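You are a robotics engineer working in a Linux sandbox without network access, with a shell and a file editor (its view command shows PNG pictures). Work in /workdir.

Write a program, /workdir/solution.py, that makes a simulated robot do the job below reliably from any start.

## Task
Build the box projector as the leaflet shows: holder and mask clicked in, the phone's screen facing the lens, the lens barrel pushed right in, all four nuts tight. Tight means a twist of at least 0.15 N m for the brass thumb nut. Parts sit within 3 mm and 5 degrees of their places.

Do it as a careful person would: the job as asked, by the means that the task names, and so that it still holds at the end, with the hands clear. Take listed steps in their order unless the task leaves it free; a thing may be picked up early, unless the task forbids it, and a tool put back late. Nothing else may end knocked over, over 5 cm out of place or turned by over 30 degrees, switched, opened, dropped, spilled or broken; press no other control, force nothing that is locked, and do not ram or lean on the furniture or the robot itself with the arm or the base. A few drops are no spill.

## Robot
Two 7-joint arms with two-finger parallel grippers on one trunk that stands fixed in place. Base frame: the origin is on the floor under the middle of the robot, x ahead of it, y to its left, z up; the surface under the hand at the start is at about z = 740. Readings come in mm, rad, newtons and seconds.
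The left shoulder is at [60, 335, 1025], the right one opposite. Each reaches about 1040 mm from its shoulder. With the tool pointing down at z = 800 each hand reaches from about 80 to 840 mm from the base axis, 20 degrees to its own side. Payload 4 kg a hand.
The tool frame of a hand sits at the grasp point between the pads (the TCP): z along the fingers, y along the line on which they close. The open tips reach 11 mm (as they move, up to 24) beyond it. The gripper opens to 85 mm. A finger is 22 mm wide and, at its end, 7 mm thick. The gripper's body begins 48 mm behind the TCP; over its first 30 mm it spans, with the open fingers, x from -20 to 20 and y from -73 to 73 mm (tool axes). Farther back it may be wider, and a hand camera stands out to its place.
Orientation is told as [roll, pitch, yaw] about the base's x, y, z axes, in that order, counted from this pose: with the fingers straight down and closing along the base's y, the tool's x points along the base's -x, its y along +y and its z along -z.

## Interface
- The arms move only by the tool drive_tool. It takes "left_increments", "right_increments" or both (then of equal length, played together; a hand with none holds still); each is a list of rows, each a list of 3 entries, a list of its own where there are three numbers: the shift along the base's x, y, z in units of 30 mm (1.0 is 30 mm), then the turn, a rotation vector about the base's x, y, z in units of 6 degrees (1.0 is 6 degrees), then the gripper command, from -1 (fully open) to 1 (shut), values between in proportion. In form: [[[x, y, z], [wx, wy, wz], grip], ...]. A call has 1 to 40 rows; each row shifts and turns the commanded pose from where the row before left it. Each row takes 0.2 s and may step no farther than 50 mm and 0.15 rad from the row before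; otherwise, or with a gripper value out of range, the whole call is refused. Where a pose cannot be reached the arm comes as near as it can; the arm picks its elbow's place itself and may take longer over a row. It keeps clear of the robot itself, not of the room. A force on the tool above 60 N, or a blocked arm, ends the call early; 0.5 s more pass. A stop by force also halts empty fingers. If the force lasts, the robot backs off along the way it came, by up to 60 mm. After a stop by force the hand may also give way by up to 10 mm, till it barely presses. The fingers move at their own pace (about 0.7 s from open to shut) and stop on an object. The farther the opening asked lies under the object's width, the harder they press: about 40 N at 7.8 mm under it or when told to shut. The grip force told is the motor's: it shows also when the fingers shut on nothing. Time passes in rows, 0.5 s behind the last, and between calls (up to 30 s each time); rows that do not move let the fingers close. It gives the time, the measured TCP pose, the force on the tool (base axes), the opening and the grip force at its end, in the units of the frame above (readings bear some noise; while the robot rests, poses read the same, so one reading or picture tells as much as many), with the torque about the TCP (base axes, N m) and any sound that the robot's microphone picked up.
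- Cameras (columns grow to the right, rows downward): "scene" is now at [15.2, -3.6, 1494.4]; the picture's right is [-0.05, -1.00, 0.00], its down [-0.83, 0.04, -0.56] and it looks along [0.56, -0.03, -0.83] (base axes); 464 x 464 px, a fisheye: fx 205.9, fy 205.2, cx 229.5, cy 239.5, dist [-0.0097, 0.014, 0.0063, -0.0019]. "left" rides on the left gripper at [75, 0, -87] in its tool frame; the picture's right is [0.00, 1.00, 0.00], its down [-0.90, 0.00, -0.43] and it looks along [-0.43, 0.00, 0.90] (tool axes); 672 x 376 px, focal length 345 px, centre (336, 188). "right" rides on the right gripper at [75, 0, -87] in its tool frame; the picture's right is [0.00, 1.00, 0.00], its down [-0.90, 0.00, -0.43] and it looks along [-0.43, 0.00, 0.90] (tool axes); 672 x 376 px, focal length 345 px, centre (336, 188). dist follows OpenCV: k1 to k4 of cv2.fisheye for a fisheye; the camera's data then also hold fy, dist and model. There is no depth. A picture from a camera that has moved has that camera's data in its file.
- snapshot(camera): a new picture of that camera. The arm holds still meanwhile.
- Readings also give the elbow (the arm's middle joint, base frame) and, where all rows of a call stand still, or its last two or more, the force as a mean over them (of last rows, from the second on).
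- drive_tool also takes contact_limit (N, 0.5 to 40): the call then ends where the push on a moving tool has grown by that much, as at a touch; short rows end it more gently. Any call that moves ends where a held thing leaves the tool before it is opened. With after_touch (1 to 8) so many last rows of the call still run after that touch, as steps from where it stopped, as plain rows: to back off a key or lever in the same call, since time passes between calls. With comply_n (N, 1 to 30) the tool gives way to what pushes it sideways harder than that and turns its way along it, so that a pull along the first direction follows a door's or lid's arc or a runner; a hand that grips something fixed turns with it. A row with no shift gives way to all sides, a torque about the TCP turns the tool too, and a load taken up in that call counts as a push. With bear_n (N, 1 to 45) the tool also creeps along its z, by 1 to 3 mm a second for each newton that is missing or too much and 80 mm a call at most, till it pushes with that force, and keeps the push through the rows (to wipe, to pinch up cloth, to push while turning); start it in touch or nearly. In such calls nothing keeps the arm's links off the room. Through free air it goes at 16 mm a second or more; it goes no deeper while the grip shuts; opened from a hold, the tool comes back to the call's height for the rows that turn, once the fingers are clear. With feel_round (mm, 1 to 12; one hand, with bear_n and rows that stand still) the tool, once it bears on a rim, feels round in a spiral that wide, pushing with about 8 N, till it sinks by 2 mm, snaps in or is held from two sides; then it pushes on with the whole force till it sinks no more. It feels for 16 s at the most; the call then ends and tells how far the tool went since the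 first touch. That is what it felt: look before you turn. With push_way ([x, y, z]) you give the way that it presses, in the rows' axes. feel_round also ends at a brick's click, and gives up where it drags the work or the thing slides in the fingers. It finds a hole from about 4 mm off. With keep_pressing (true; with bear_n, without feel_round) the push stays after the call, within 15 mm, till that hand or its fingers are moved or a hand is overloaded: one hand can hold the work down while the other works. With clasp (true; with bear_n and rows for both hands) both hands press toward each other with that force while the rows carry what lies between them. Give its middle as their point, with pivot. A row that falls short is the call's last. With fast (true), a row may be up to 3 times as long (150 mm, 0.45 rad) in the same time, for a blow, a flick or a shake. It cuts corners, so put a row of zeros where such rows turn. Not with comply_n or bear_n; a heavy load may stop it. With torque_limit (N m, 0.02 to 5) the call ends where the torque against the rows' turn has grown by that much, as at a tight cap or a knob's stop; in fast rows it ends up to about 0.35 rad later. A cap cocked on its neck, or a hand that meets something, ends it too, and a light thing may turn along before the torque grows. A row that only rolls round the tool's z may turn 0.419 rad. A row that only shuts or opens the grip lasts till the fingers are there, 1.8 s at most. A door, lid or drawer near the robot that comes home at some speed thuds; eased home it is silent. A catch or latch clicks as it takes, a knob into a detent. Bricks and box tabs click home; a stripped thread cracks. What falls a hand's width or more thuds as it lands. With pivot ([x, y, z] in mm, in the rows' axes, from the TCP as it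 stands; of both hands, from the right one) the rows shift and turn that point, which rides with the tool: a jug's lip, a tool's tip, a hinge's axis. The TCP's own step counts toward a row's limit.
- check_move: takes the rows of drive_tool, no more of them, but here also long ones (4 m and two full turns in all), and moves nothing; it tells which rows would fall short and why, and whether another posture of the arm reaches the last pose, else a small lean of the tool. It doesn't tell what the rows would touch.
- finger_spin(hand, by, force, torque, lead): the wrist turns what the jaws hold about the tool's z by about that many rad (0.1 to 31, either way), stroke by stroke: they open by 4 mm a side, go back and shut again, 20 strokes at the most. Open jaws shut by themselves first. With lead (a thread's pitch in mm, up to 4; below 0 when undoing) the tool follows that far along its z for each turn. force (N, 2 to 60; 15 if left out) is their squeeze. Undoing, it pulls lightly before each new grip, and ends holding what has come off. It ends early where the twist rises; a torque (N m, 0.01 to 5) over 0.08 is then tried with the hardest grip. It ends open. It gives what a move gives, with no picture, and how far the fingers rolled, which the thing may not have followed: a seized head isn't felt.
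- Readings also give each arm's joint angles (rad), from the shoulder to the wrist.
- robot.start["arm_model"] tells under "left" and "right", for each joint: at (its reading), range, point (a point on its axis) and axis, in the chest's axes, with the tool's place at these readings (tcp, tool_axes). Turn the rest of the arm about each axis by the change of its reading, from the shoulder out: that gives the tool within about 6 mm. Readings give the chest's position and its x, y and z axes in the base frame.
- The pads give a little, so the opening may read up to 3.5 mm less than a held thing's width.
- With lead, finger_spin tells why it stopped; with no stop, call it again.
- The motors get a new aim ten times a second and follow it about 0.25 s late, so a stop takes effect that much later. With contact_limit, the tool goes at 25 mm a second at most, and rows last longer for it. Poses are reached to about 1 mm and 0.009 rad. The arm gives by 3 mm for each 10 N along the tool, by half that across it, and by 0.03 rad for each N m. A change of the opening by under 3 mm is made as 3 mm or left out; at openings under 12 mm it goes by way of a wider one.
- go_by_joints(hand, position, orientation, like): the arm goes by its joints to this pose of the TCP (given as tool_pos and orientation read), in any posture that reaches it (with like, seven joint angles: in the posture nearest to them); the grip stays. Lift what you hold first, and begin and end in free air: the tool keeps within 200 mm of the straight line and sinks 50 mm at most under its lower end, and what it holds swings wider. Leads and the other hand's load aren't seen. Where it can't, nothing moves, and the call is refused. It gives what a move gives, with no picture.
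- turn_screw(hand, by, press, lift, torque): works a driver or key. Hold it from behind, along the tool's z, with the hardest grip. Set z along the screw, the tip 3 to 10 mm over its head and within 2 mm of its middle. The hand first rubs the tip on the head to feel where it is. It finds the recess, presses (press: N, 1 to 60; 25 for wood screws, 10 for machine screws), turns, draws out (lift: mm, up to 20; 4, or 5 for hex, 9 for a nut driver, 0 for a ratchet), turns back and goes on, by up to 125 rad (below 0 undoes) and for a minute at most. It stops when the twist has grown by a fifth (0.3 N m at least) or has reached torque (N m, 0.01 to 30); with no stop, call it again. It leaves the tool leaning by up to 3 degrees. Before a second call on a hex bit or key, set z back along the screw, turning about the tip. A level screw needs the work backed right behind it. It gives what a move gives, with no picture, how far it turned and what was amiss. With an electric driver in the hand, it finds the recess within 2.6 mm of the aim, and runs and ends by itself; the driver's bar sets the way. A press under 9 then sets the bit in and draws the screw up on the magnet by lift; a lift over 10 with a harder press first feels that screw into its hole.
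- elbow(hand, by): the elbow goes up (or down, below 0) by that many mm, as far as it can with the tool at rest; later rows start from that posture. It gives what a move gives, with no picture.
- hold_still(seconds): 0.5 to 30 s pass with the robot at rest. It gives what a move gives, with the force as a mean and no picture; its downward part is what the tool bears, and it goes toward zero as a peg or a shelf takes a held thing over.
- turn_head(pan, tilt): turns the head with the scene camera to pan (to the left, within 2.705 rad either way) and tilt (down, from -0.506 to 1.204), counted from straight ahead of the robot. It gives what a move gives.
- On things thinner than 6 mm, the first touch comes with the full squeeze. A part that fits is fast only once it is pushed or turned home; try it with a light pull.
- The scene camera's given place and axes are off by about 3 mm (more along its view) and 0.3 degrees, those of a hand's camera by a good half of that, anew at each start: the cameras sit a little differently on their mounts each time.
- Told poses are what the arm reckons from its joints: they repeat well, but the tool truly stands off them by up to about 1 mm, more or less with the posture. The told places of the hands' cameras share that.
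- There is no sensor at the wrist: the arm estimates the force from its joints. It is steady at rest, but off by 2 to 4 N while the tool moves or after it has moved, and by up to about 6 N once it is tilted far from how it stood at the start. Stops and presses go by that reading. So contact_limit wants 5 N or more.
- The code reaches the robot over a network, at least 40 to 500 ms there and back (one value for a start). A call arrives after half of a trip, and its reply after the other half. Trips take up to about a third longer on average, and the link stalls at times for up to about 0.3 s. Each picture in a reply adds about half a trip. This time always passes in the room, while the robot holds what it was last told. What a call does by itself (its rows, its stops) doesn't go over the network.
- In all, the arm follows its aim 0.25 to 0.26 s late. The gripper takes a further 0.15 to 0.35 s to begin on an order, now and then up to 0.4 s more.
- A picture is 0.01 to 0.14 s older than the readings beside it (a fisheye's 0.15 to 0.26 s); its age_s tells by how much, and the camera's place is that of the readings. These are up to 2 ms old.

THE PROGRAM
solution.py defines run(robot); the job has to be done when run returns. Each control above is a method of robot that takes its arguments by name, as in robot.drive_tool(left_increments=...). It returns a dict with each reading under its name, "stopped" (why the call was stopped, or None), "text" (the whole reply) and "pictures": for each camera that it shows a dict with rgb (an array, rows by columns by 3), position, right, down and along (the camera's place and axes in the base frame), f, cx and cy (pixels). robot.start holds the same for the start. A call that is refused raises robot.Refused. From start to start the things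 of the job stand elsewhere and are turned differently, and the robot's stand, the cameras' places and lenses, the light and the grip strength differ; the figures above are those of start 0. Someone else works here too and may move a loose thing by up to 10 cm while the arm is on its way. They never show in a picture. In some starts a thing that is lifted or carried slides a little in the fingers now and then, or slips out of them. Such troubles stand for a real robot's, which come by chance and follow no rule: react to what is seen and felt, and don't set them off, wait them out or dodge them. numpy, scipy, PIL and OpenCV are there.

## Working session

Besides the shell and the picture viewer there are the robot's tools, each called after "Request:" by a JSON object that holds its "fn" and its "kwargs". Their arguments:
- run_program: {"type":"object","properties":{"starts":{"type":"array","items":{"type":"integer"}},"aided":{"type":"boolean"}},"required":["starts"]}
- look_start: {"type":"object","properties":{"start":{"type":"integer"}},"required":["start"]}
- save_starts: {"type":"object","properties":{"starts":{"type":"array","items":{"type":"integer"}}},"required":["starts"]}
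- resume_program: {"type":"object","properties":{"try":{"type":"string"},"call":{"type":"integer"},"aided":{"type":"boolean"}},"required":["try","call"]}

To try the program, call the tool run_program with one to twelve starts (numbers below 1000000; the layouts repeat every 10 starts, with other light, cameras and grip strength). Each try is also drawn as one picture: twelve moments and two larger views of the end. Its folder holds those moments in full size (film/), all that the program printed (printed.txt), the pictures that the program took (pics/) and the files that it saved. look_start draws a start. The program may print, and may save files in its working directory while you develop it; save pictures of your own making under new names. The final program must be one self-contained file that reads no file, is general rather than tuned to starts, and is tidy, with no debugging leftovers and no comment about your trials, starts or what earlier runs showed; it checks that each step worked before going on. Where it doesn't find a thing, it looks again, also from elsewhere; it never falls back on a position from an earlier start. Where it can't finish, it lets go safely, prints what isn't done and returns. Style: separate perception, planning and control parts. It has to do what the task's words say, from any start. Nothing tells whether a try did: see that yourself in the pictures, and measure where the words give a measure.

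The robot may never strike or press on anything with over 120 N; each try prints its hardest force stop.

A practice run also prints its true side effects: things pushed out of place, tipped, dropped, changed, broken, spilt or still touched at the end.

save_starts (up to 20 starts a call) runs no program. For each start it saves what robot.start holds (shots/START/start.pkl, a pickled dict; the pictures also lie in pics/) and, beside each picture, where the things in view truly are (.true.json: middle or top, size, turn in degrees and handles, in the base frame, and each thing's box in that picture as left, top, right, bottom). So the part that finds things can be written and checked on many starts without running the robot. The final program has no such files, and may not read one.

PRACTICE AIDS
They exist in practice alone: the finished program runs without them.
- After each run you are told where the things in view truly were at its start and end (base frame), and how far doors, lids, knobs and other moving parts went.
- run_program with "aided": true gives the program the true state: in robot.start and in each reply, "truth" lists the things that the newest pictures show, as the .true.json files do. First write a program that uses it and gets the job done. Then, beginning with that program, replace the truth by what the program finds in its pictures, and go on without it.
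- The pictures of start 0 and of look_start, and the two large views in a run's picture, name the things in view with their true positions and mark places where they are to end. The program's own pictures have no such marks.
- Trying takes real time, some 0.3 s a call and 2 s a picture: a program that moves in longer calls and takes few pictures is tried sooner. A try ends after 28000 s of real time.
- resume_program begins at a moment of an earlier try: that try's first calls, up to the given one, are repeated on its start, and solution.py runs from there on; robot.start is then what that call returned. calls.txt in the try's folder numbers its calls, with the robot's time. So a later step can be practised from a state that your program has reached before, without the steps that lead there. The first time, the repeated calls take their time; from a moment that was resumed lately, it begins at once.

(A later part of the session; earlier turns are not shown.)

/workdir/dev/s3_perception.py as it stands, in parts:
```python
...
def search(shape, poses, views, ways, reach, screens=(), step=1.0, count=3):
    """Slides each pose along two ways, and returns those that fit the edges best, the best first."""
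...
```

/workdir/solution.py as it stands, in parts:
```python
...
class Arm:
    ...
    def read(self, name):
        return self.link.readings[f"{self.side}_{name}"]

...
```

```bash
cd /workdir; for r in runs/033_*; do echo -n "$r: "; awk '{t=$2; if($4=="finger_spin") printf "%d ", t-p; p=t}' $r/calls.txt; echo " | RETRY $(grep -c RETRY $r/log.txt) REFUSED $(grep -c REFUSED $r/log.txt) moved $(grep -c 'moved?' $r/log.txt) q7end $(grep finge $r/log.txt | grep -oE ' q \[[^]]*\]' | tr -d ']' | awk '$NF>2.974||$NF<-2.974' | wc -l) heard: $(grep -oE 'heard: [a-z, ]+' $r/log.txt | tr '\n' ';' | sed 's/heard: //g')"; done; echo; for r in runs/033_*; do grep -h -B4 "TROUBLE" $r/log.txt | grep -E "TROUBLE|drive|go_by|approach" | sed -E 's/ q \[[^]]*\]//' | cut -c1-230 | sed "s|^|${r:14} |"; done | head -70
```

```text
runs/033_start260: 64 72 26 12 62 59 39 11 63 60 50 11 60 61 40 12  | RETRY 0 REFUSED 0 moved 0 q7end 2 heard: snap;snap;
runs/033_start261: 63 60 40 11 64 72 26 12 65 60 71 11 65 59 39 11  | RETRY 2 REFUSED 0 moved 0 q7end 1 heard: snap;snap;
runs/033_start262: 64 60 38 12 63 59 40 11 62 64 63 23 11 61 72 38 12  | RETRY 0 REFUSED 0 moved 0 q7end 0 heard: snap;snap;
runs/033_start263: 63 59 40 11 63 72 26 11 62 72 36 11 62 60 39 11  | RETRY 0 REFUSED 0 moved 0 q7end 1 heard: snap;snap;
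runs/033_start264: 63 60 40 12 64 60 39 11 62 73 36 12 62 60 51 12  | RETRY 3 REFUSED 0 moved 0 q7end 1 heard: snap;snap;
runs/033_start265: 63 59 40 11 63 72 26 12 65 64 60 32 12 61 59 52 11  | RETRY 4 REFUSED 0 moved 0 q7end 1 heard: snap;snap;
runs/033_start266: 65 59 38 11 63 63 40 11 60 72 39 11 62 72 75 13  | RETRY 0 REFUSED 0 moved 0 q7end 0 heard: snap;snap;
runs/033_start267: 62 61 60 12 63 72 26 12 61 72 39 12 62 63 54 12  | RETRY 2 REFUSED 0 moved 0 q7end 0 heard: snap;snap;
runs/033_start268: 63 59 49 12 63 59 40 12 63 72 36 11 64 59 40 12  | RETRY 1 REFUSED 1 moved 0 q7end 1 heard: snap;snap;thud;
runs/033_start269: 64 72 25 13 63 72 27 11 63 60 61 13 13 60 72 73 31  | RETRY 0 REFUSED 0 moved 0 q7end 0 heard: snap;snap;
runs/033_start274: 63 71 26 11 63 72 26 13 62 60 39 11 63 60 38 13  | RETRY 0 REFUSED 0 moved 0 q7end 3 heard: snap;snap;thud;thud;
runs/033_start278: 63 72 26 12 64 59 39 12 67 64 66 12 60 73 48 12  | RETRY 4 REFUSED 1 moved 0 q7end 0 heard: snap;snap;thud;

263 [568 1175 2338 214] approach nut [ 0.06  0.96 -0.53 -0.24  0.17 -0.13] q 0.90 81 
263 [569 1178 2342 214]   . drive l {'contact_limit': 10} [590.4, 283.3, 808.0] F [-0.6, 1.2, 0.5] T [-0.19, -0.12, 0.08] o 48.0 
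263 [571 1180 2346 214] approach nut [-0.06  0.86 -0.88 -0.42  0.31 -0.25] q 0.33 162 
263 [571 1180 2346 214] TROUBLE the nut is no longer in its place
263 [602 1260 2466 236] approach nut [-0.18  0.04 -0.73 -0.32  0.37  0.08] q 0.88 162 
263 [603 1263 2469 236]   . drive l {'contact_limit': 8.0} [629.8, 374.0, 780.2] F [0.4, -0.6, 1.4] T [0.08, 0.05, 0.06] o 48.0 
263 [604 1264 2474 236]   . drive l  [629.7, 373.8, 780.2] F [0.5, -0.6, 1.7] T [0.06, 0.08, 0.06] o 24.7 
263 [605 1266 2479 236]   . drive l {'contact_limit': 20} [629.6, 373.9, 805.0] F [0.6, -0.2, 0.4] T [-0.06, 0.09, 0.0] o 0.0 ['stopped in row 3 (left hand): the held thing left the tool; the commanded pose is now the measured one']
263 [605 1266 2479 236] TROUBLE the nut does not come free
264 [719 1811 3744 243] approach nut [ 0.22 -0.37 -0.6  -0.27  0.4  -0.08] q 0.90 81 
264 [720 1814 3747 243]   . drive l {'contact_limit': 10} [524.3, 268.4, 809.1] F [0.7, 0.0, 1.5] T [0.49, 0.24, 0.11] o 48.2 
264 [722 1816 3749 243] approach nut [ 0.   -0.49 -1.15 -0.49  0.7  -0.12] q 0.34 162 
264 [722 1816 3749 243] TROUBLE the nut is no longer in its place
266 [208 446 1136 137]   . drive l {'contact_limit': 8.0} [600.9, 296.4, 830.6] F [0.2, 0.1, -0.7] T [-0.05, -0.2, -0.01] o 44.3 
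266 [209 448 1138 137]   . drive l  [600.8, 296.5, 830.5] F [1.2, -1.1, -0.2] T [0.1, -0.03, -0.07] o 20.0 
266 [210 449 1140 137]   . drive l {'contact_limit': 20} [600.8, 296.7, 854.4] F [0.1, 0.3, -0.8] T [-0.09, -0.14, -0.21] o 20.0 
266 [211 451 1141 137]   . drive l  [601.8, 296.8, 955.9] F [0.4, 0.1, 0.2] T [-0.18, -0.17, -0.16] o 0.0 ['stopped in row 5 (left hand): the held thing left the tool; the commanded pose is now the measured one']
266 [211 451 1141 137] TROUBLE the post is not in the fingers
267 [401 854 2136 265] approach blue panel [-0.12  0.98  0.04  0.21 -0.    0.21] q 0.70 232 
267 [402 856 2138 265]   . drive r {'contact_limit': 8.0} [783.8, -263.6, 827.9] F [0.5, -1.5, -1.1] T [0.22, -0.13, -0.09] o 27.9 
267 [403 857 2140 265]   . drive r  [783.7, -263.8, 828.6] F [-1.1, -2.0, -1.1] T [0.33, -0.29, -0.22] o 4.0 
267 [404 859 2144 265]   . drive r {'contact_limit': 20} [783.3, -263.1, 852.6] F [0.3, -3.1, -1.1] T [0.33, -0.1, -0.11] o 0.0 ['stopped in row 4 (right hand): the held thing left the tool; the commanded pose is now the measured one'
267 [404 859 2144 265] TROUBLE the blue panel does not come free
267 [732 1740 3757 302] approach nut [-0.11  0.63  0.64 -0.46 -0.23 -0.21] q 0.66 81 
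267 [733 1743 3758 302]   . drive l {'contact_limit': 10} [591.5, 305.3, 808.2] F [0.0, 0.9, 1.1] T [-0.07, 0.01, 0.29] o 48.3 
267 [735 1744 3760 302] approach nut [-0.1   0.66  0.48 -0.92 -0.39 -0.56] q 0.34 162 
267 [735 1744 3760 302] TROUBLE the nut is no longer in its place
267 [821 2063 4482 311]   . drive l {'contact_limit': 8.0} [632.6, 201.1, 781.0] F [0.0, -1.5, 2.5] T [0.35, -0.07, 0.12] o 48.3 
267 [822 2064 4487 311]   . drive l  [632.9, 201.2, 781.4] F [0.1, -1.5, 2.4] T [0.38, -0.05, 0.1] o 24.8 
267 [823 2066 4491 311]   . drive l {'contact_limit': 20} [633.3, 201.1, 805.9] F [-1.2, 0.0, -0.1] T [0.18, -0.15, 0.0] o 18.5 
267 [824 2067 4492 311]   . drive l  [632.9, 200.9, 807.2] F [-1.5, -0.2, -0.3] T [0.13, -0.07, -0.07] o 0.0 ['stopped in row 1 (left hand): the held thing left the tool; the commanded pose is now the measured one']
267 [824 2067 4492 311] TROUBLE the nut is not in the fingers
268 [198 504 1176 144]   . drive l  [460.4, 459.1, 821.1] F [0.7, 1.1, 0.4] T [-0.16, 0.12, 0.1] o 19.9 
268 [199 506 1178 144]   . drive l {'contact_limit': 20} [460.5, 459.4, 845.0] F [1.7, 0.3, -1.3] T [-0.05, 0.24, -0.04] o 19.9 
268 [200 508 1180 144]   . drive l  [461.5, 459.5, 956.4] F [-0.5, 0.9, 0.4] T [-0.13, -0.05, -0.07] o 19.9 
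268 [201 510 1182 144]   . go_by l dq 0.96 [504.5, 433.4, 964.3] F [-0.7, 0.5, 1.0] T [0.01, 0.06, -0.01] o 0.0 ['heard: thud', 'stopped (left hand): the held thing left the tool; the commanded pose is now the measured one']
268 [201 510 1182 144] TROUBLE the arm was stopped on its way: stopped (left hand): the held thing left the tool; the commanded pose is now the measured one
274 [214 488 1353 166]   . drive l  [440.5, 397.7, 821.4] F [1.8, 2.7, -0.7] T [-0.4, 0.32, 0.03] o 19.8 
274 [215 489 1356 166]   . drive l {'contact_limit': 20} [440.3, 397.3, 845.4] F [1.6, 1.9, -1.2] T [-0.26, 0.32, -0.16] o 19.8 
274 [216 491 1359 166]   . drive l  [439.6, 397.6, 956.7] F [1.6, 1.2, -1.3] T [-0.13, 0.15, -0.01] o 19.8 
274 [217 493 1363 166]   . go_by l dq 0.86 [498.2, 353.3, 965.2] F [1.1, 1.2, -0.2] T [-0.16, 0.02, -0.03] o 0.0 ['heard: thud', 'stopped (left hand): the held thing left the tool; the commanded pose is now the measured one']
274 [217 493 1363 166] TROUBLE the arm was stopped on its way: stopped (left hand): the held thing left the tool; the commanded pose is now the measured one
274 [286 629 1592 183]   . drive l  [463.2, 426.0, 770.1] F [0.4, 2.1, -1.2] T [-0.05, 0.21, 0.1] o 19.8 
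274 [287 631 1595 183]   . drive l {'contact_limit': 20} [462.8, 426.4, 793.3] F [3.0, 2.9, -2.7] T [0.04, 0.49, 0.31] o 19.8 
274 [288 632 1597 183]   . drive l  [462.9, 427.0, 903.9] F [1.0, 1.1, -0.9] T [-0.17, 0.26, 0.01] o 19.8 
274 [289 636 1603 183]   . go_by l dq 1.09 [492.8, 345.6, 918.8] F [1.3, 2.6, -0.1] T [-0.36, 0.23, -0.05] o 0.0 ['heard: thud', 'stopped (left hand): the held thing left the tool; the commanded pose is now the measured one']
274 [289 636 1603 183] TROUBLE the arm was stopped on its way: stopped (left hand): the held thing left the tool; the commanded pose is now the measured one
278 [317 773 1816 200]   . drive l  [588.0, 573.2, 830.3] F [-2.0, -0.5, 1.1] T [0.08, -0.26, 0.08] o 20.0 
278 [318 774 1819 200]   . drive l {'contact_limit': 20} [587.7, 573.6, 853.7] F [-2.8, -0.9, 0.9] T [0.01, -0.48, -0.15] o 20.0 
278 [319 776 1821 200]   . drive l  [588.8, 572.5, 955.7] F [-2.1, -1.3, -1.8] T [0.07, -0.31, -0.05] o 20.0 
278 [320 778 1825 200]   . go_by l dq 0.41 [624.9, 327.9, 952.8] F [-1.7, -3.6, 1.5] T [0.41, -0.31, -0.18] o 0.0 ['heard: thud', 'stopped (left hand): the held thing left the tool; the commanded pose is now the measured one']
278 [320 778 1825 200] TROUBLE the arm was stopped on its way: stopped (left hand): the held thing left the tool; the commanded pose is now the measured one
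278 [699 1566 3007 256] approach nut [ 0.43 -0.77 -0.39 -0.19  0.3  -0.1 ] q 0.91 81 
278 [700 1569 3012 256]   . drive l {'contact_limit': 10} [587.3, 355.9, 807.5] F [-2.2, -0.3, 0.9] T [-0.01, -0.51, -0.03] o 48.0 
278 [702 1571 3016 256] approach nut [ 0.32 -0.85 -0.65 -0.36  0.54 -0.18] q 0.33 162 
278 [702 1571 3016 256] TROUBLE the nut is no longer in its place
278 [896 2446 4790 279] approach nut [-0.87 -0.3  -1.28 -0.52  0.27 -0.1 ] q 0.91 162 
278 [897 2449 4792 279]   . drive l {'contact_limit': 8.0} [713.4, 335.8, 779.0] F [-1.0, -0.6, 0.2] T [0.11, -0.16, 0.05] o 48.4 
278 [898 2450 4795 279]   . drive l  [713.5, 335.7, 779.5] F [-1.0, -0.6, 0.1] T [0.14, -0.15, 0.04] o 24.4 
278 [899 2452 4799 279]   . drive l {'contact_limit': 20} [714.3, 335.1, 803.7] F [-2.5, 0.0, -0.5] T [0.0, -0.49, 0.12] o 0.0 ['stopped in row 4 (left hand): the held thing left the tool; the commanded pose is now the measured one']
278 [899 2452 4799 279] TROUBLE the nut does not come free
```

```bash
cd /workdir; python - <<'E'
import glob,re,numpy as np,cv2
worst={}
for f in sorted(glob.glob('runs/033_*/log.txt')):
    for l in open(f):
        m=re.search(r"HOME (.*?) \[([^]]*)\] q ([\d.]+)",l)
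        if m:
            d=np.array(m[2].split(),float); worst.setdefault(m[1],[]).append((np.linalg.norm(d[:3]),np.linalg.norm(d[3:]),float(m[3])))
for k,v in worst.items():
    v=np.array(v); print(k,len(v),'shift %.1f angle %.1f qmin %.2f'%(v[:,0].max(),v[:,1].max(),v[:,2].min()))
ims=[]
for r in sorted(glob.glob('runs/033_*')):
    fs=sorted(glob.glob(r+'/pics/*.png'),key=lambda f:int(f.split('/')[-1].split('_')[0]))
    im=cv2.resize(cv2.imread(fs[-1]),(448,251)); cv2.putText(im,r[-3:],(5,20),0,.7,(0,255,255),2); ims.append(im)
cv2.imwrite('pics/v.png',np.vstack([np.hstack(ims[i:i+4]) for i in range(0,12,4)]))
E
```

```text
holder 12 shift 0.4 angle 0.3 qmin 0.84
phone 12 shift 1.0 angle 1.7 qmin 0.73
mask 12 shift 0.9 angle 0.9 qmin 0.70
post 48 shift 0.8 angle 1.1 qmin 0.69
blue panel 24 shift 1.0 angle 0.5 qmin 0.72
lens panel 12 shift 1.0 angle 0.4 qmin 0.79
plain red panel 12 shift 0.6 angle 0.7 qmin 0.78
lens barrel 12 shift 1.1 angle 0.6 qmin 0.76
lid 12 shift 0.8 angle 0.6 qmin 0.69
nut 48 shift 1.0 angle 0.6 qmin 0.74
```

View /workdir/pics/v.png

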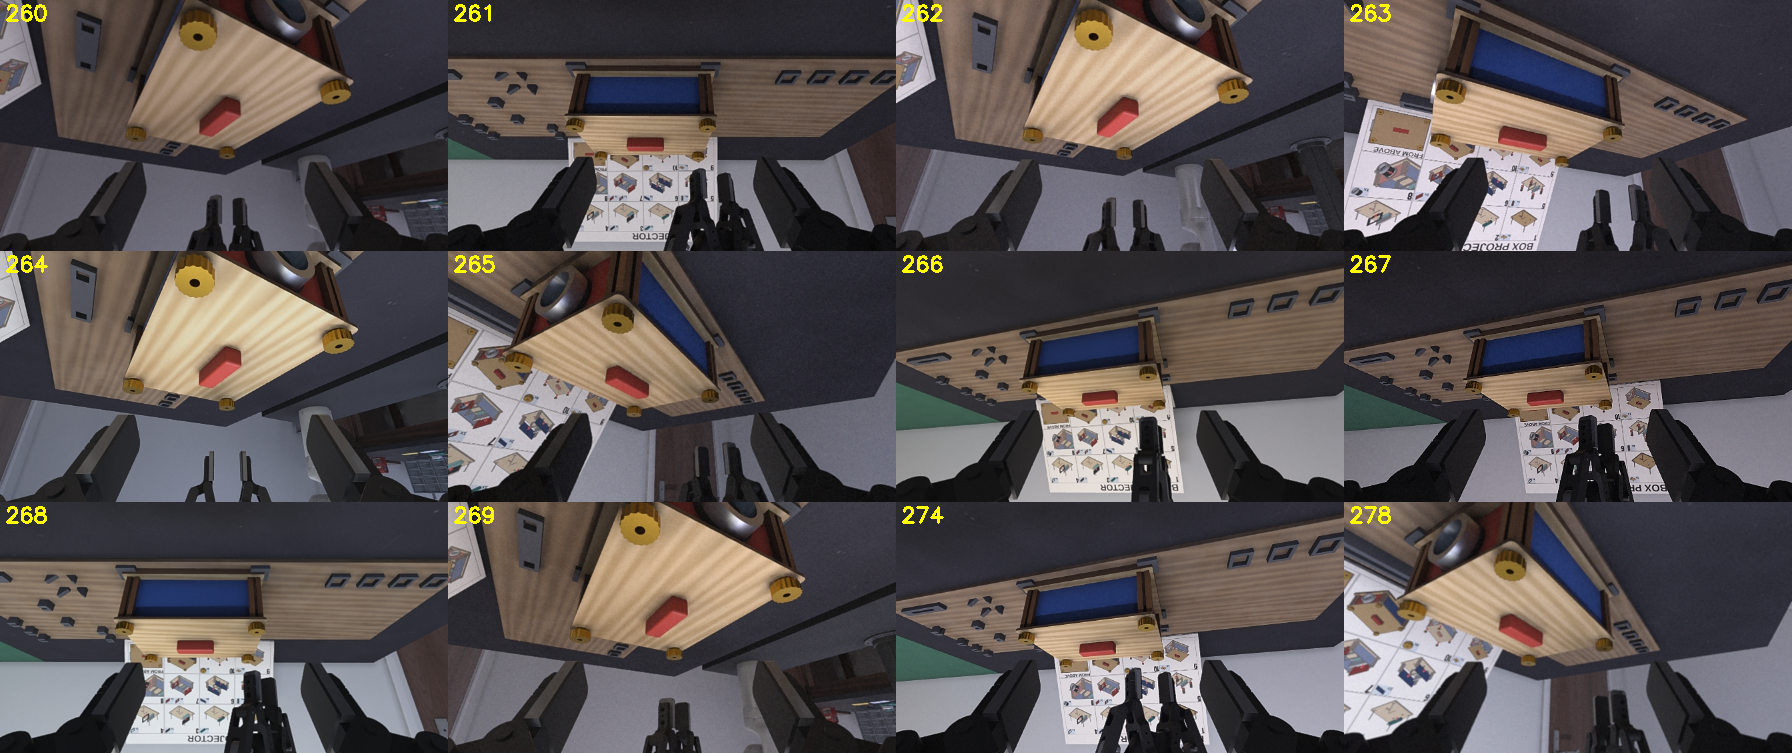

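```bash
cd /workdir/dev; cat build.py; python build.py final; wc /workdir/solution.py; grep -n -i -E "DEV|note\(|trial|debug|truth|start [0-9]|earlier run|log\.txt|open\(" /workdir/solution.py; python -m pyflakes /workdir/solution.py 2>&1 | head; python -c "import ast;ast.parse(open('/workdir/solution.py').read())"
```

```text
import sys,re
final='final' in sys.argv
job=[a for a in sys.argv[1:] if a.endswith('.py')] or ['s6_job.py']
src=open('/workdir/dev/s1_geometry.py').read()
if not final: src+=open('/workdir/dev/devlog.py').read()
for f in ['s2_kit.py','s3_perception.py','s4_planning.py','s5_control.py']+job: src+=open('/workdir/dev/'+f).read()
if final: src=''.join(l for l in src.splitlines(True) if '#DEV' not in l)
compile(src,'solution.py','exec')
open('/workdir/solution.py','w').write(src)
print(len(src.splitlines()),'lines')
2401 lines
  2401  14129 117193 /workdir/solution.py
2014:    TRIALS = np.array([(0, 0), (0, 0), (1.3, 0), (-1.3, 0), (0, 1.3), (0, -1.3), (1.5, 1.5), (-1.5, -1.5), (1.5, -1.5), (-1.5, 1.5)])
2194:        for trial, offset in enumerate(self.TRIALS):
2195:            if trial > 0 or self.height > self.seat.depth + 4:
python3.13: No module named pyflakes
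```

```bash
cd /workdir/dev; cp /workdir/solution.py final_b.py; sed -n 1,620p /workdir/solution.py
```

```text
"""Builds the box projector with two arms. Lengths are mm, poses are 4 x 4 matrices."""
import collections
import contextlib
import dataclasses
import functools
import itertools
import math
import re
from dataclasses import dataclass, field

import cv2
import numpy as np
from scipy import ndimage
from scipy.spatial.distance import cdist
from scipy.spatial.transform import Rotation

# ======================================================================================
# Geometry
# ======================================================================================

X, Y, Z = np.eye(3)
TOOL_DOWN = np.diag([-1.0, 1.0, -1.0])


class Trouble(Exception):
    """A step did not work."""


class Gone(Trouble):
    """A part is not where it was, on the table or in the fingers."""


def unit(v):
    return v / np.maximum(np.linalg.norm(v, axis=-1, keepdims=True), 1e-9)


def turn(axis, degrees):
    return Rotation.from_rotvec(np.asarray(axis, float) * math.radians(degrees)).as_matrix()


def pose_of(place=(0, 0, 0), axes=None):
    pose = np.eye(4)
    pose[:3, 3] = place
    if axes is not None:
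        pose[:3, :3] = axes
    return pose


def inverse(pose):
    return pose_of(-pose[:3, :3].T @ pose[:3, 3], pose[:3, :3].T)


def apply(pose, points):
    return np.asarray(points, float) @ pose[:3, :3].T + pose[:3, 3]


def shifted(pose, shift):
    return pose_of(pose[:3, 3] + shift, pose[:3, :3])


def turned(pose, rotation, about=None):
    """The pose turned in the room about a point (its own origin if none is given)."""
    about = pose[:3, 3] if about is None else about
    return pose_of(about + rotation @ (pose[:3, 3] - about), rotation @ pose[:3, :3])


def nudged(pose, change, axes=np.eye(3)):
    """The pose after a shift (mm) and a turn (degrees) that are given along the axes."""
    rotation = Rotation.from_rotvec(axes @ np.radians(change[3:])).as_matrix()
    return pose_of(pose[:3, 3] + axes @ change[:3], rotation @ pose[:3, :3])


def difference(pose, start):
    """The shift (mm) and turn (degrees) that lead from start to pose."""
    rotation = Rotation.from_matrix(pose[:3, :3] @ start[:3, :3].T).as_rotvec()
    return np.r_[pose[:3, 3] - start[:3, 3], np.degrees(rotation)]


def apart(a, b):
    change = difference(a, b)
    return np.linalg.norm(change[:3]), np.linalg.norm(change[3:])


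def between(start, end, step=10.0, angle=5.0):
    """Poses along the straight way from start (left out) to end."""
    change = difference(end, start)
    count = max(1, math.ceil(max(np.linalg.norm(change[:3]) / step, np.linalg.norm(change[3:]) / angle)))
    changes = np.arange(1, count + 1)[:, None] / count * change
    poses = np.tile(start, (count, 1, 1))
    poses[:, :3, 3] += changes[:, :3]
    poses[:, :3, :3] = Rotation.from_rotvec(np.radians(changes[:, 3:])).as_matrix() @ start[:3, :3]
    return list(poses)


def along(poses, step=10.0, angle=5.0):
    """Poses along the straight ways from one pose to the next."""
    return np.array([poses[0], *(p for a, b in zip(poses, poses[1:]) for p in between(a, b, step, angle))])


def tool_axes(yaw, tilt):
    """Fingers down, then tilted about the closing line (camera upward) and turned about z."""
    return turn(Z, yaw) @ turn(Y, tilt) @ TOOL_DOWN


def box(x, y, z):
    """A box from three ranges; a single number stands for a width about zero."""
    return np.array([(-r / 2, r / 2) if np.isscalar(r) else sorted(r) for r in (x, y, z)], float).T


def outline(corners, step=2.5):
    """Points and directions along a closed line."""
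    corners = np.asarray(corners, float)
    pieces = []
    for a, b in zip(corners, np.roll(corners, -1, axis=0)):
        count = max(1, round(np.linalg.norm(b - a) / step))
        share = (np.arange(count)[:, None] + 0.5) / count
        pieces.append(np.c_[a + share * (b - a), np.tile(unit(b - a), (count, 1))])
    return np.vstack(pieces)


def rectangle(x, y, z, step=2.5):
    (x0, y0, _), (x1, y1, _) = box(x, y, 0)
    return outline([(x0, y0, z), (x1, y0, z), (x1, y1, z), (x0, y1, z)], step)


def circle(centre, diameter, axis=2):
    count = int(np.clip(diameter * 1.5, 16, 64))
    angle = np.arange(count) * 2 * np.pi / count
    u, v = np.eye(3)[(axis + 1) % 3], np.eye(3)[(axis + 2) % 3]
    cos, sin = np.cos(angle)[:, None], np.sin(angle)[:, None]
    return np.c_[centre + diameter / 2 * (cos * u + sin * v), cos * v - sin * u]


def sharp_edges(boxes, step=2.5):
    """Points and directions along those edges of the boxes that are edges of their union."""
    boxes = np.array(boxes)
    found = []
    for corners, w in itertools.product(boxes, range(3)):
        u, v = (w + 1) % 3, (w + 2) % 3
        length = corners[1, w] - corners[0, w]
        count = max(1, round(length / step))
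        for i, j in itertools.product((0, 1), repeat=2):
            points = np.zeros((count, 3))
            points[:, w] = corners[0, w] + (np.arange(count) + 0.5) * length / count
            points[:, u], points[:, v] = corners[i, u], corners[j, v]
            filled = 0
            for du, dv in itertools.product((-0.05, 0.05), repeat=2):
                probe = (points + du * np.eye(3)[u] + dv * np.eye(3)[v])[:, None]
                filled += ((probe > boxes[:, 0]) & (probe < boxes[:, 1])).all(2).any(1)
            found.append(np.c_[points, np.tile(np.eye(3)[w], (count, 1))][filled == 1])
    return np.vstack(found)


def faces(boxes, step=7.0):
    """Points and outward normals on the faces of the boxes."""
    found = []
    for corners, w, side in itertools.product(boxes, range(3), (0, 1)):
        counts = np.maximum(np.round((corners[1] - corners[0]) / step), 1).astype(int)
        counts[w] = 1
        shares = (np.indices(counts).reshape(3, -1).T + 0.5) / counts
        shares[:, w] = side
        found.append(np.c_[corners[0] + shares * (corners[1] - corners[0]), np.tile(np.eye(3)[w] * (2 * side - 1), (len(shares), 1))])
    return np.vstack(found)


def disc_boxes(diameter, height):
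    """Boxes that fill most of a cylinder about z."""
    return [box(diameter * math.cos(a), diameter * math.sin(a), height) for a in np.radians([15, 35, 55, 75])]


def corners_of(boxes):
    picks = np.array(list(itertools.product((0, 1), repeat=3)))
    return np.asarray(boxes)[:, picks, np.arange(3)].reshape(-1, 3)


def parting(offsets, axes, halves, other_halves):
    """The gaps of pairs of boxes along the turned boxes' axes and across pairs of edges."""
    own = axes.transpose(0, 2, 1)
    crossed = np.cross(np.eye(3)[None, :, None], own[:, None]).reshape(-1, 9, 3)
    lines = np.concatenate([own, crossed], 1)
    length = np.linalg.norm(lines, axis=2)
    gap = (np.abs(lines @ offsets[..., None]) - np.abs(lines) @ other_halves[..., None]
           - np.abs(lines @ axes) @ halves[..., None])[..., 0]
    return np.where(length > 0.01, gap / np.maximum(length, 0.01), -np.inf).max(1)


class Solid:
    """Boxes in a frame of their own."""

    def __init__(self, boxes, pose):
        self.boxes = np.array(boxes)
        self.pose = pose
        self.back = inverse(pose)
        self.centres = self.boxes.mean(1)
        self.halves = (self.boxes[:, 1] - self.boxes[:, 0]) / 2
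        low, high = self.boxes[:, 0].min(0), self.boxes[:, 1].max(0)
        self.middle, self.extent = (low + high) / 2, (high - low) / 2

    def corners(self, pose=np.eye(4)):
        return apply(pose @ self.pose, corners_of(self.boxes))

    def gap(self, other, ways, enough=25.0):
        """The least gap to the other solid while this one is carried through the poses; below 0 in overlap."""
        local = other.back @ ways @ self.pose
        axes, places = local[:, :3, :3], local[:, :3, 3]
        rough = np.abs(axes @ self.middle + places - other.middle) - np.abs(axes) @ self.extent - other.extent
        near = rough.max(1) < enough
        if not near.any():
            return enough
        axes, places = axes[near], places[near]
        rows = axes.transpose(0, 2, 1)
        offsets = (self.centres @ rows + places[:, None])[:, :, None] - other.centres
        gaps = (np.abs(offsets) - (self.halves @ np.abs(rows))[:, :, None] - other.halves).max(3)
        k, m, n = np.nonzero(gaps < enough)
        if len(k) == 0:
            return enough
        finer = parting(offsets[k, m, n], axes[k], self.halves[m], other.halves[n])
        return min(enough, np.maximum(gaps[k, m, n], finer).min())

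    def entries(self, eye, rays, slack=0.0):
        """How many times its own length each ray runs from the eye until it meets the solid; infinite if it misses."""
        eye = apply(self.back, eye)
        rays = self.back[:3, :3] @ rays.T
        rays[np.abs(rays) < 1e-6] = 1e-6
        a = (self.boxes[:, 0] + slack - eye).T[:, :, None] / rays[:, None]
        b = (self.boxes[:, 1] - slack - eye).T[:, :, None] / rays[:, None]
        enter, leave = np.minimum(a, b).max(0), np.maximum(a, b).min(0)
        return np.where((enter < leave) & (leave > 0), enter, np.inf).min(0)

    def hides(self, points, eye, slack=0.3):
        """Which of the points cannot be seen from the eye."""
        return self.entries(eye, points - eye, slack) < 1


# The gripper, in the tool frame.

CAMERA_AT = np.array([75.0, 0.0, -87.0])
CAMERA_ALONG = np.array([-0.43, 0.0, 0.903])
FULL_OPENING = 85.0


def tip_reach(opening):
    """How far the tips stand beyond the TCP; they swing forward as they shut."""
    return math.sqrt(57.5 ** 2 - (opening / 2 - 5.7) ** 2) - 33.0


@functools.cache
def finger_boxes(opening):
    tip, half = tip_reach(opening), opening / 2
    boxes = []
    for side in (-1, 1):
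        for width, inner, outer, rear, front in ((22, 0, 7.5, 39, 0), (27, 1, 14, 48, 26), (27, 3, 22, 54, 33),
                                                 (27, 10, 32, 60, 41)):
            boxes.append(box(width, (side * (half + inner), side * (half + outer)), (tip - rear, tip - front)))
        for share in np.linspace(0, 1, 5):
            y, z = 13.2 + share * (half - 5.7), -77.5 + share * (tip + 33)
            boxes.append(box(39, (side * (y - 7), side * (y + 7)), (z - 7, z + 7)))
    return boxes


def hand_boxes(opening):
    knuckles = max(opening / 2 + 31, 62)
    return finger_boxes(opening) + [
        box(28, 2 * knuckles, (-92, tip_reach(opening) - 58)), box(44, 90, (-80, -62)),
        box(76, 60, (-150, -80)), box(60, 86, (-150, -80)), box(92, 70, (-340, -150)), box(70, 92, (-340, -150)),
        box((64, 100), 48, (-116, -80)), box((30, 70), 12, (-125, -100)), box((30, 74), 100, (-195, -148))]


# ======================================================================================
# The kit: its parts, and their places in the frame of the base plate
# (origin in the middle of its top, x along the arrow, z up)
# ======================================================================================

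class Shape:
    """Boxes for bulk, patches of colour, and edges to look for: point, direction, brighter side (0: either)."""

    def __init__(self, boxes, paint, edges=None, drums=()):
        self.boxes = np.array(boxes)
        self.corners = corners_of(boxes)
        self.paint = paint
        self.edges = edges if edges is not None else lit(sharp_edges(boxes))
        self.drums = drums

    def edges_from(self, eye):
        """The fixed edges and the flanks of the drums (axis, diameter, middle, length) as the eye sees them."""
        edges = [self.edges]
        for axis, diameter, middle, length in self.drums:
            line = np.eye(3)[axis]
            toward = (eye - middle) * (1 - line)
            cos = diameter / 2 / max(np.linalg.norm(toward), 1e-6)
            steps = np.linspace(-0.4, 0.4, max(5, int(length / 2.5)))[:, None] * length * line
            for side in (-1, 1) if cos < 0.9 else ():
                out = cos * unit(toward) + side * math.sqrt(1 - cos ** 2) * np.cross(line, unit(toward))
                edges.append(np.c_[middle + diameter / 2 * out + steps, np.tile([*line, 0], (len(steps), 1))])
        return np.vstack(edges)


def lit(edges, inside=0):
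    return np.c_[edges, np.full(len(edges), inside)]


def around(centre, width):
    return centre - width / 2, centre + width / 2


SIGNS = list(itertools.product((-1, 1), repeat=2))
RODS = [(98.0 * a, 70.0 * b) for a, b in SIGNS]
ROD_TOP, BOARD_TOP, TABLE_TOP = 87.0, -12.0, -21.0
ARROW = [(40, -4), (62, -4), (62, -11), (78, 0), (62, 11), (62, 4), (40, 4)]
TABLE = box(1200, (-365, 600), (TABLE_TOP - 100, TABLE_TOP))
BOARD = box(900, (-100, 200), (TABLE_TOP, BOARD_TOP))
HALF_TURNS = [np.eye(3), turn(X, 180), turn(Y, 180), turn(Z, 180)]
END_FOR_END = [np.eye(3), turn(Z, 180)]


def base_shape():
    holes = [rectangle(around(x, 20.8), around(y, 20.8), 0) for x, y in RODS]
    holes += [rectangle(around(-62, 12), around(y, 12), 0, 2) for y in (-36, 36)]
    holes += [rectangle(around(12, 5.3), 56, 0), outline([(x, y, 0) for x, y in ARROW])]
    rods = [box(around(x, 6), around(y, 6), (0, ROD_TOP)) for x, y in RODS]
    edges = np.vstack([lit(rectangle(228, 172, 0, 4), 1), lit(np.vstack(holes), -1)])
    return Shape([box(228, 172, (BOARD_TOP, 0)), *rods], {"red": faces([box((42, 70), 6, (-1, 0))])}, edges)


def holder_shape():
    boxes = [box(26, 96, (-7.5, -1.5))]
    for side in (-1, 1):
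        boxes += [box((side * 7.1, side * 13), 96, (-1.5, 15.5)), box(11.6, around(36 * side, 11.6), (-15.5, -7.5))]
    return Shape(boxes, {"teal": faces(boxes)})


def mask_shape():
    boxes = [box(5, 120, (-32, -18)), box(5, 120, (28, 40)), box(5, 55.6, (-40, -32))]
    boxes += [box(5, (side * 41, side * 60), (-18, 28)) for side in (-1, 1)]
    return Shape(boxes, {"grey": faces(boxes)})


def post_shape():
    corners = [box((a * 3.8, a * 10), (b * 3.8, b * 10), 80) for a, b in SIGNS]
    edges = sharp_edges([*corners, box(11, 11, 80)], 2.0)
    flared = (np.abs(edges[:, 2]) < 39) & (np.abs(edges[:, :2]).min(1) < 9)
    bore = [rectangle(6.8, 6.8, z, 2.0) for z in (-40, 40)]
    return Shape([box(20, 20, 80)], {"brown": faces([box(20, 20, 80)])}, lit(np.vstack([edges[~flared], *bore])))


def rounded(length, height, radius, x):
    """The outline of a plate across x with round corners."""
    arc = [(math.cos(a), math.sin(a)) for a in np.radians([0, 45, 90])]
    return outline([(x, a * (length / 2 - radius * (1 - c)), b * (height / 2 - radius * (1 - s)))
                    for a, b in ((1, 1), (-1, 1), (-1, -1), (1, -1)) for c, s in arc[::a * b]], 3.0)


def plate_faces(width, length, height):
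    patches = faces([box(width, length - 8, height - 8)])
    return patches[patches[:, 3] != 0]


def plate_shape(width, length, height, radius, paint, boxes=(), edges=()):
    cuts = [(0, 2 * radius), (0.6 * radius, 0.6 * radius), (2 * radius, 0)]
    return Shape([box(width, length - dy, height - dz) for dy, dz in cuts] + list(boxes), paint,
                 np.vstack([*(lit(rounded(length, height, radius, x)) for x in around(0, width)), *edges]),
                 [(0, 2 * radius, (0, a * (length / 2 - radius), b * (height / 2 - radius)), width) for a, b in SIGNS])


def panel_shape(length, colour, boxes=(), edges=()):
    return plate_shape(4, length, 76, 3, {colour: plate_faces(4, length, 76)}, boxes, edges)


def lens_panel_shape():
    rims = [lit(circle((x, 0, 0), 61, 0)) for x in (-7, 7)]
    return panel_shape(128, "red", [b[:, ::-1] for b in disc_boxes(61, 14)], rims)


def phone_shape():
    sides, rim = plate_faces(8, 124, 58), faces([box(8, 124, 58)])
    paint = {"dark": sides[sides[:, 3] > 0], "pale": np.vstack([sides[sides[:, 3] < 0], rim[rim[:, 3] == 0]])}
    return plate_shape(8, 124, 58, 7, paint, edges=[lit(rounded(119.6, 53.6, 5, 4), -1)])


def barrel_shape():
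    boxes = [b[:, ::-1] for b in disc_boxes(50, (-24, 10)) + disc_boxes(57, (10, 24))]
    rims = [circle((x, 0, 0), diameter, 0) for x, diameter in ((-24, 50), (10, 57), (24, 57), (24, 42))]
    ring = circle((0, 0, 0), 50, 0)[::3, :3]
    tube = np.vstack([np.c_[ring + x * X, ring / 25] for x in np.linspace(-20, 6, 5)])
    front = np.c_[ring + 24 * X, np.tile(X, (len(ring), 1))]
    return Shape(boxes, {"black": tube, "grey": front}, lit(np.vstack(rims)), [(0, 50, (-7, 0, 0), 34), (0, 57, (17, 0, 0), 14)])


def lid_shape():
    rim = rectangle(224, 168, -8, 4)
    rim = rim[(np.abs(rim[:, 0]) < 106) | (np.abs(rim[:, 1]) < 78)]
    holes = [circle((x, y, -8), 7.5) for x, y in RODS]
    handle = box(60, 18, (-8, 12))
    return Shape([box(224, 168, (-12, -8)), handle], {"red": faces([handle])},
                 np.vstack([lit(rim, 1), lit(np.vstack(holes), -1), lit(sharp_edges([handle], 3.0))]))


def nut_shape():
    rims = [circle((0, 0, z), diameter) for z, diameter in ((7, 24.3), (-3.4, 24.3), (-7, 17.5), (7, 6.0), (-7, 6.0))]
    boxes = disc_boxes(24.6, (-4, 7)) + disc_boxes(16, 14)
    return Shape(boxes, {"brass": faces(boxes)}, lit(np.vstack(rims)), [(2, 24.6, (0, 0, 1.5), 11)])


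@dataclass
class Grip:
    """The jaws close along an axis of the part, on a point; the tips reach one of the bites beyond it.
    edgewise: they take a plate by its thin edges."""
    axis: int
    width: float
    point: tuple
    bites: tuple
    cost: float = 0.0
    edgewise: bool = False


@dataclass(eq=False)
class Kind:
    """A sort of part. rests: how it may be set down between two grasps, the most useful way first."""
    name: str
    shape: Shape
    symmetries: list
    grips: list
    count: int = 1
    racks: list = field(default_factory=list)
    rests: list = field(default_factory=list)

    def alike(self, pose):
        """The poses that are as good as this one."""
        return np.array([pose @ pose_of(axes=symmetry) for symmetry in self.symmetries])

    def nearest_alike(self, pose, reference):
        alike = self.alike(pose)
        return alike[(alike[:, :3, :3] * reference[:3, :3]).sum((1, 2)).argmax()]

    def racked(self, pose):
        return any(apart(pose, rack)[0] < 6 and abs(pose[:3, 0] @ rack[:3, 0]) > 0.995 for rack in self.racks)


def plate_grips(width, height, bite, offsets):
    return [Grip(0, width, (0, side * y, height), (bite,), (y / 25) ** 2) for y in offsets for side in (-1, 1)[:1 + (y > 0)]]


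def edge_grips(width, bite, offsets, height=0):
    """For a plate that has fallen over."""
    return [Grip(2, width, (0, side * y, height), (bite + 5, bite), 8 + y / 25, True) for y in offsets for side in (-1, 1)[:1 + (y > 0)]]


def in_rack(x, y, z, yaw=-90):
    return pose_of((x, y, z), turn(Z, yaw))


def spins(axis, step, flips=(np.eye(3),)):
    return [turn(axis, angle) @ flip for flip in flips for angle in range(0, 360, step)]


BASE = base_shape()
HOLDER = Kind("holder", holder_shape(), END_FOR_END,
              plate_grips(26, 8, 7, (0, 14, 28)) + [Grip(2, 23, (0, y, 4), (8, 5), 1) for y in (0, -12, 12)],
              rests=[np.eye(3), turn(X, 90)])
PHONE = Kind("phone", phone_shape(), HALF_TURNS[:2], plate_grips(8, 18, 9, (0, 15, 30, 45)) + edge_grips(58, 1.5, (0, 20, 38)),
             racks=[in_rack(105, 155, 17)])
MASK = Kind("mask", mask_shape(), END_FOR_END,
            plate_grips(5, 34, 9, (0, 15, 48)) + plate_grips(5, -26, 9, (0, 48)) + edge_grips(72, 0.2, (45,), 4) + edge_grips(80, 0.2, (0,)),
            racks=[in_rack(365, -68, 29)])
POST = Kind("post", post_shape(), spins(Z, 90, HALF_TURNS[:2]),
            [Grip(0, 20, (0, 0, z), bites, cost) for z, bites, cost in ((27, (10,), 0), (20, (7, 5), 0.5), (5, (7, 5), 1))],
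            4, rests=[np.eye(3)])
BLUE = Kind("blue panel", panel_shape(184, "blue"), HALF_TURNS, plate_grips(4, 27, 10, (0, 20, 40, 80)) + edge_grips(76, -0.3, (0, 25, 50, 75)),
            2, [in_rack(335, 132, 26), in_rack(335, 176, 26)])
RED = Kind("plain red panel", panel_shape(128, "red"), HALF_TURNS, plate_grips(4, 27, 10, (0, 15, 52)) + edge_grips(76, -0.3, (0, 25, 48)),
           racks=[in_rack(365, 86, 26)])
LENS = Kind("lens panel", lens_panel_shape(), HALF_TURNS, plate_grips(14, 27, 10, (0,)) + plate_grips(4, 27, 10, (50,)) + edge_grips(76, 0.5, (0, 25, 48)),
            racks=[in_rack(365, 15, 26)])
BARREL = Kind("lens barrel", barrel_shape(), spins(X, 30), [Grip(1, 57, (25, 0, 0), (7,)), Grip(1, 57, (17, 0, 0), (7,), 4), Grip(1, 50, (-12, 0, 0), (7,), 6)],
              racks=[in_rack(225, -49, 21)])
LID = Kind("lid", lid_shape(), END_FOR_END, [Grip(1, 18, (0, 0, 5), (7,))], rests=[np.eye(3)])
NUT = Kind("nut", nut_shape(), spins(Z, 15), [Grip(1, 24.5, (0, 0, 1), (4.5,)), Grip(1, 24.5, (0, 0, 1), (1,), 2)],
           4, rests=[np.eye(3), turn(X, 90)])
KINDS = [LID, HOLDER, PHONE, MASK, BLUE, LENS, RED, BARREL, NUT, POST]


@dataclass(eq=False)
class Seat:
    """A place for a part. It goes in against `way` over the last `depth` mm, and is pushed home with `force`.
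    The last `snap` mm end in a click, the last `thread` mm are screwed, a `pocket` has to be felt for.
    tilt: how far the tool may lean meanwhile."""
    kind: Kind
    pose: np.ndarray
    depth: float = 0.0
    force: float = 0.0
    way: np.ndarray = field(default_factory=Z.copy)
    tilt: float = 80.0
    snap: float = 0.0
    thread: float = 0.0
    pocket: bool = False

    def height_of(self, pose):
        """How far a part is from home along the way in; infinite if it is off that way."""
        offset = (pose - self.pose)[:3, 3]
        return offset @ self.way if np.linalg.norm(np.cross(offset, self.way)) < 6 and offset @ self.way > -5 else np.inf

    def holds(self, pose):
        """Whether a part is on its way in, the right way round."""
        return self.height_of(pose) < self.depth + self.thread / 2 and apart(self.kind.nearest_alike(self.pose, pose), pose)[1] < 12


CORNERS = [(98, 70), (-98, 70), (98, -70), (-98, -70)]
LEAFLET = [Seat(HOLDER, pose_of((-62, 0, 7.3)), 8, 24, tilt=31, snap=7),
           Seat(PHONE, pose_of((-62, 0, 35.5)), 17, 10),
           Seat(MASK, pose_of((12, 0, 32)), 8, 24, tilt=31, snap=1),
           *(Seat(POST, pose_of((x, y, 37)), 90, 10, tilt=31, pocket=True) for x, y in CORNERS),
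           *(Seat(BLUE, pose_of((0, y, 38), turn(Z, 90)), 77, 10) for y in (70, -70)),
           Seat(LENS, pose_of((98, 0, 38)), 77, 10),
           Seat(RED, pose_of((-98, 0, 38)), 77, 10),
           Seat(BARREL, pose_of((95, 0, 38)), 34, 7, X),
           Seat(LID, pose_of((0, 0, 89)), 10, 10, tilt=31),
           *(Seat(NUT, pose_of((x, y, 88)), 6, 6, tilt=1, thread=5) for x, y in CORNERS)]


def seat_holding(kind, pose):
    return next((seat for seat in LEAFLET if seat.kind is kind and seat.holds(pose)), None)


def freeing_steps(kind, pose):
    """The first moves that could take a part away from where it is, the best first."""
    seat = seat_holding(kind, pose)
    if seat is not None:
        return [(seat.depth + 14 - seat.height_of(pose)) * seat.way]
    return [24 * Z] + [24 * Z + 12 * side for side in (X, -X, Y, -Y) if not kind.racked(pose)]


def fixtures():
    """The table, the parts board with its racks, and the leaflet."""
    racks = [box((-123, -27), around(150, 26), (BOARD_TOP, -3.5)), box(around(365, 100), around(-68, 22), (BOARD_TOP, -3.5)),
             box(around(105, 136), around(155, 25), (BOARD_TOP, 7)), box(around(225, 44), around(-47, 42), (BOARD_TOP, 2))]
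    racks += [box(around(-244 - 56 * k, 32), around(-60, 32), (BOARD_TOP, -4)) for k in range(4)]
    for x, y, half in ((335, 132, 87), (335, 176, 87), (365, 86, 59), (365, 15, 59)):
        racks += [box(around(x + side * half, 21), around(y, 21), (BOARD_TOP, 4)) for side in (-1, 1)]
    racks += [box((a * 90, a * 122), (b * 62, b * 94), (BOARD_TOP, -4)) for a, b in SIGNS]
    leaflet = Solid([box(424, (0, 30), (-8, 298))], pose_of((-8, 217, -11), turn(X, -29.5)))
    return [*(Solid(boxes, np.eye(4)) for boxes in ([TABLE], [BOARD], racks)), leaflet]


def floor_at(points):
    """The height of the table, the board or the base plate under the points."""
    def over(corners):
        return ((points[..., :2] > corners[0, :2]) & (points[..., :2] < corners[1, :2])).all(-1)

    return np.where(over(BASE.boxes[0]), 0.0, np.where(over(BOARD), BOARD_TOP, TABLE_TOP))


# ======================================================================================
# Perception
# ======================================================================================

USUAL_WOOD = np.array([200.0, 172.0, 142.0])

# Tests on the logarithms of red over green, blue over green and brightness, each against the base plate's wood.
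COLOURS = {
    "teal": lambda red, blue, light: (red < -0.35) & (blue < 0.45),
    "blue": lambda red, blue, light: blue > 0.55,
    "red": lambda red, blue, light: (red > 0.35) & (blue > -0.15),
    "brass": lambda red, blue, light: blue < -0.25,
    "brown": lambda red, blue, light: (red > np.where(light < -1.1, -0.03, 0.05)) & (red < 0.35) & (blue > -0.2),
    "grey": lambda red, blue, light: (np.abs(red + 0.15) < 0.12) & (blue < 0.5),
    "pale": lambda red, blue, light: (np.abs(red + 0.15) < 0.12) & (light > -1.1),
    "black": lambda red, blue, light: (red < 0) & (light < -0.6),
    "dark": lambda red, blue, light: light < -1.0,
}


class View:
    """A picture of a hand's camera. tool: where the hand was; mount: where the camera sits on it."""

    def __init__(self, picture, tool, mount, opening, wood=USUAL_WOOD):
        self.rgb = np.asarray(picture["rgb"], np.uint8)
        self.focal = picture["f"]
        self.centre = np.array([picture["cx"], picture["cy"]]) - 0.5
        self.size = np.array(self.rgb.shape[1::-1])
        self.tool, self.mount, self.opening, self.wood = tool, mount, opening, wood
        self.blocked = []
        self.smooth = cv2.GaussianBlur(np.sqrt(self.rgb.astype(np.float32) * 255 + 400), (0, 0), 0.7)

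    @property
    def camera(self):
        return self.tool @ self.mount

    @property
    def eye(self):
        return self.camera[:3, 3]

    def colours(self):
        logs = np.log((cv2.GaussianBlur(self.rgb.astype(np.float32), (0, 0), 0.8) + 3) / (self.wood + 3))
        tones = logs[..., 0] - logs[..., 1], logs[..., 2] - logs[..., 1], logs.mean(2)
        masks = {name: test(*tones) for name, test in COLOURS.items()}
        masks["brass"] |= (self.rgb[..., :2].min(2) > 250) & (self.rgb[..., 2] < 245)
        return masks

    def edge_maps(self):
        """How clearly an edge runs across each of twelve directions, at each pixel: in full, half and quarter size."""
        slopes = [cv2.Sobel(self.smooth, cv2.CV_32F, *order, scale=1 / 8) for order in ((1, 0), (0, 1))]
        xx, xy, yy = ((slopes[i] * slopes[j]).sum(2) for i, j in ((0, 0), (0, 1), (1, 1)))
        maps = []
        for angle in np.arange(12) * np.pi / 12:
            cos, sin = math.cos(angle), math.sin(angle)
            across = np.maximum(xx * cos ** 2 + 2 * xy * cos * sin + yy * sin ** 2, 0)
            clear = np.sqrt(across) - 1.5 * np.sqrt(np.maximum(xx + yy - across, 0))
            maps.append(cv2.dilate(np.clip(28 * clear - 28, 0, 255).astype(np.uint8), np.ones((3, 3), np.uint8)))
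        sizes = [np.array([cv2.GaussianBlur(m, (0, 0), 0.8) for m in maps])]
        for _ in range(2):
            sizes.append(np.array([cv2.pyrDown(cv2.dilate(m, np.ones((4, 4), np.uint8))) for m in sizes[-1]]))
        return sizes

    def project(self, points, camera=None):
        local = apply(inverse(self.camera if camera is None else camera), points)
        return self.centre + self.focal * local[..., :2] / np.maximum(local[..., 2:], 1.0)

    def rays(self, pixels):
```

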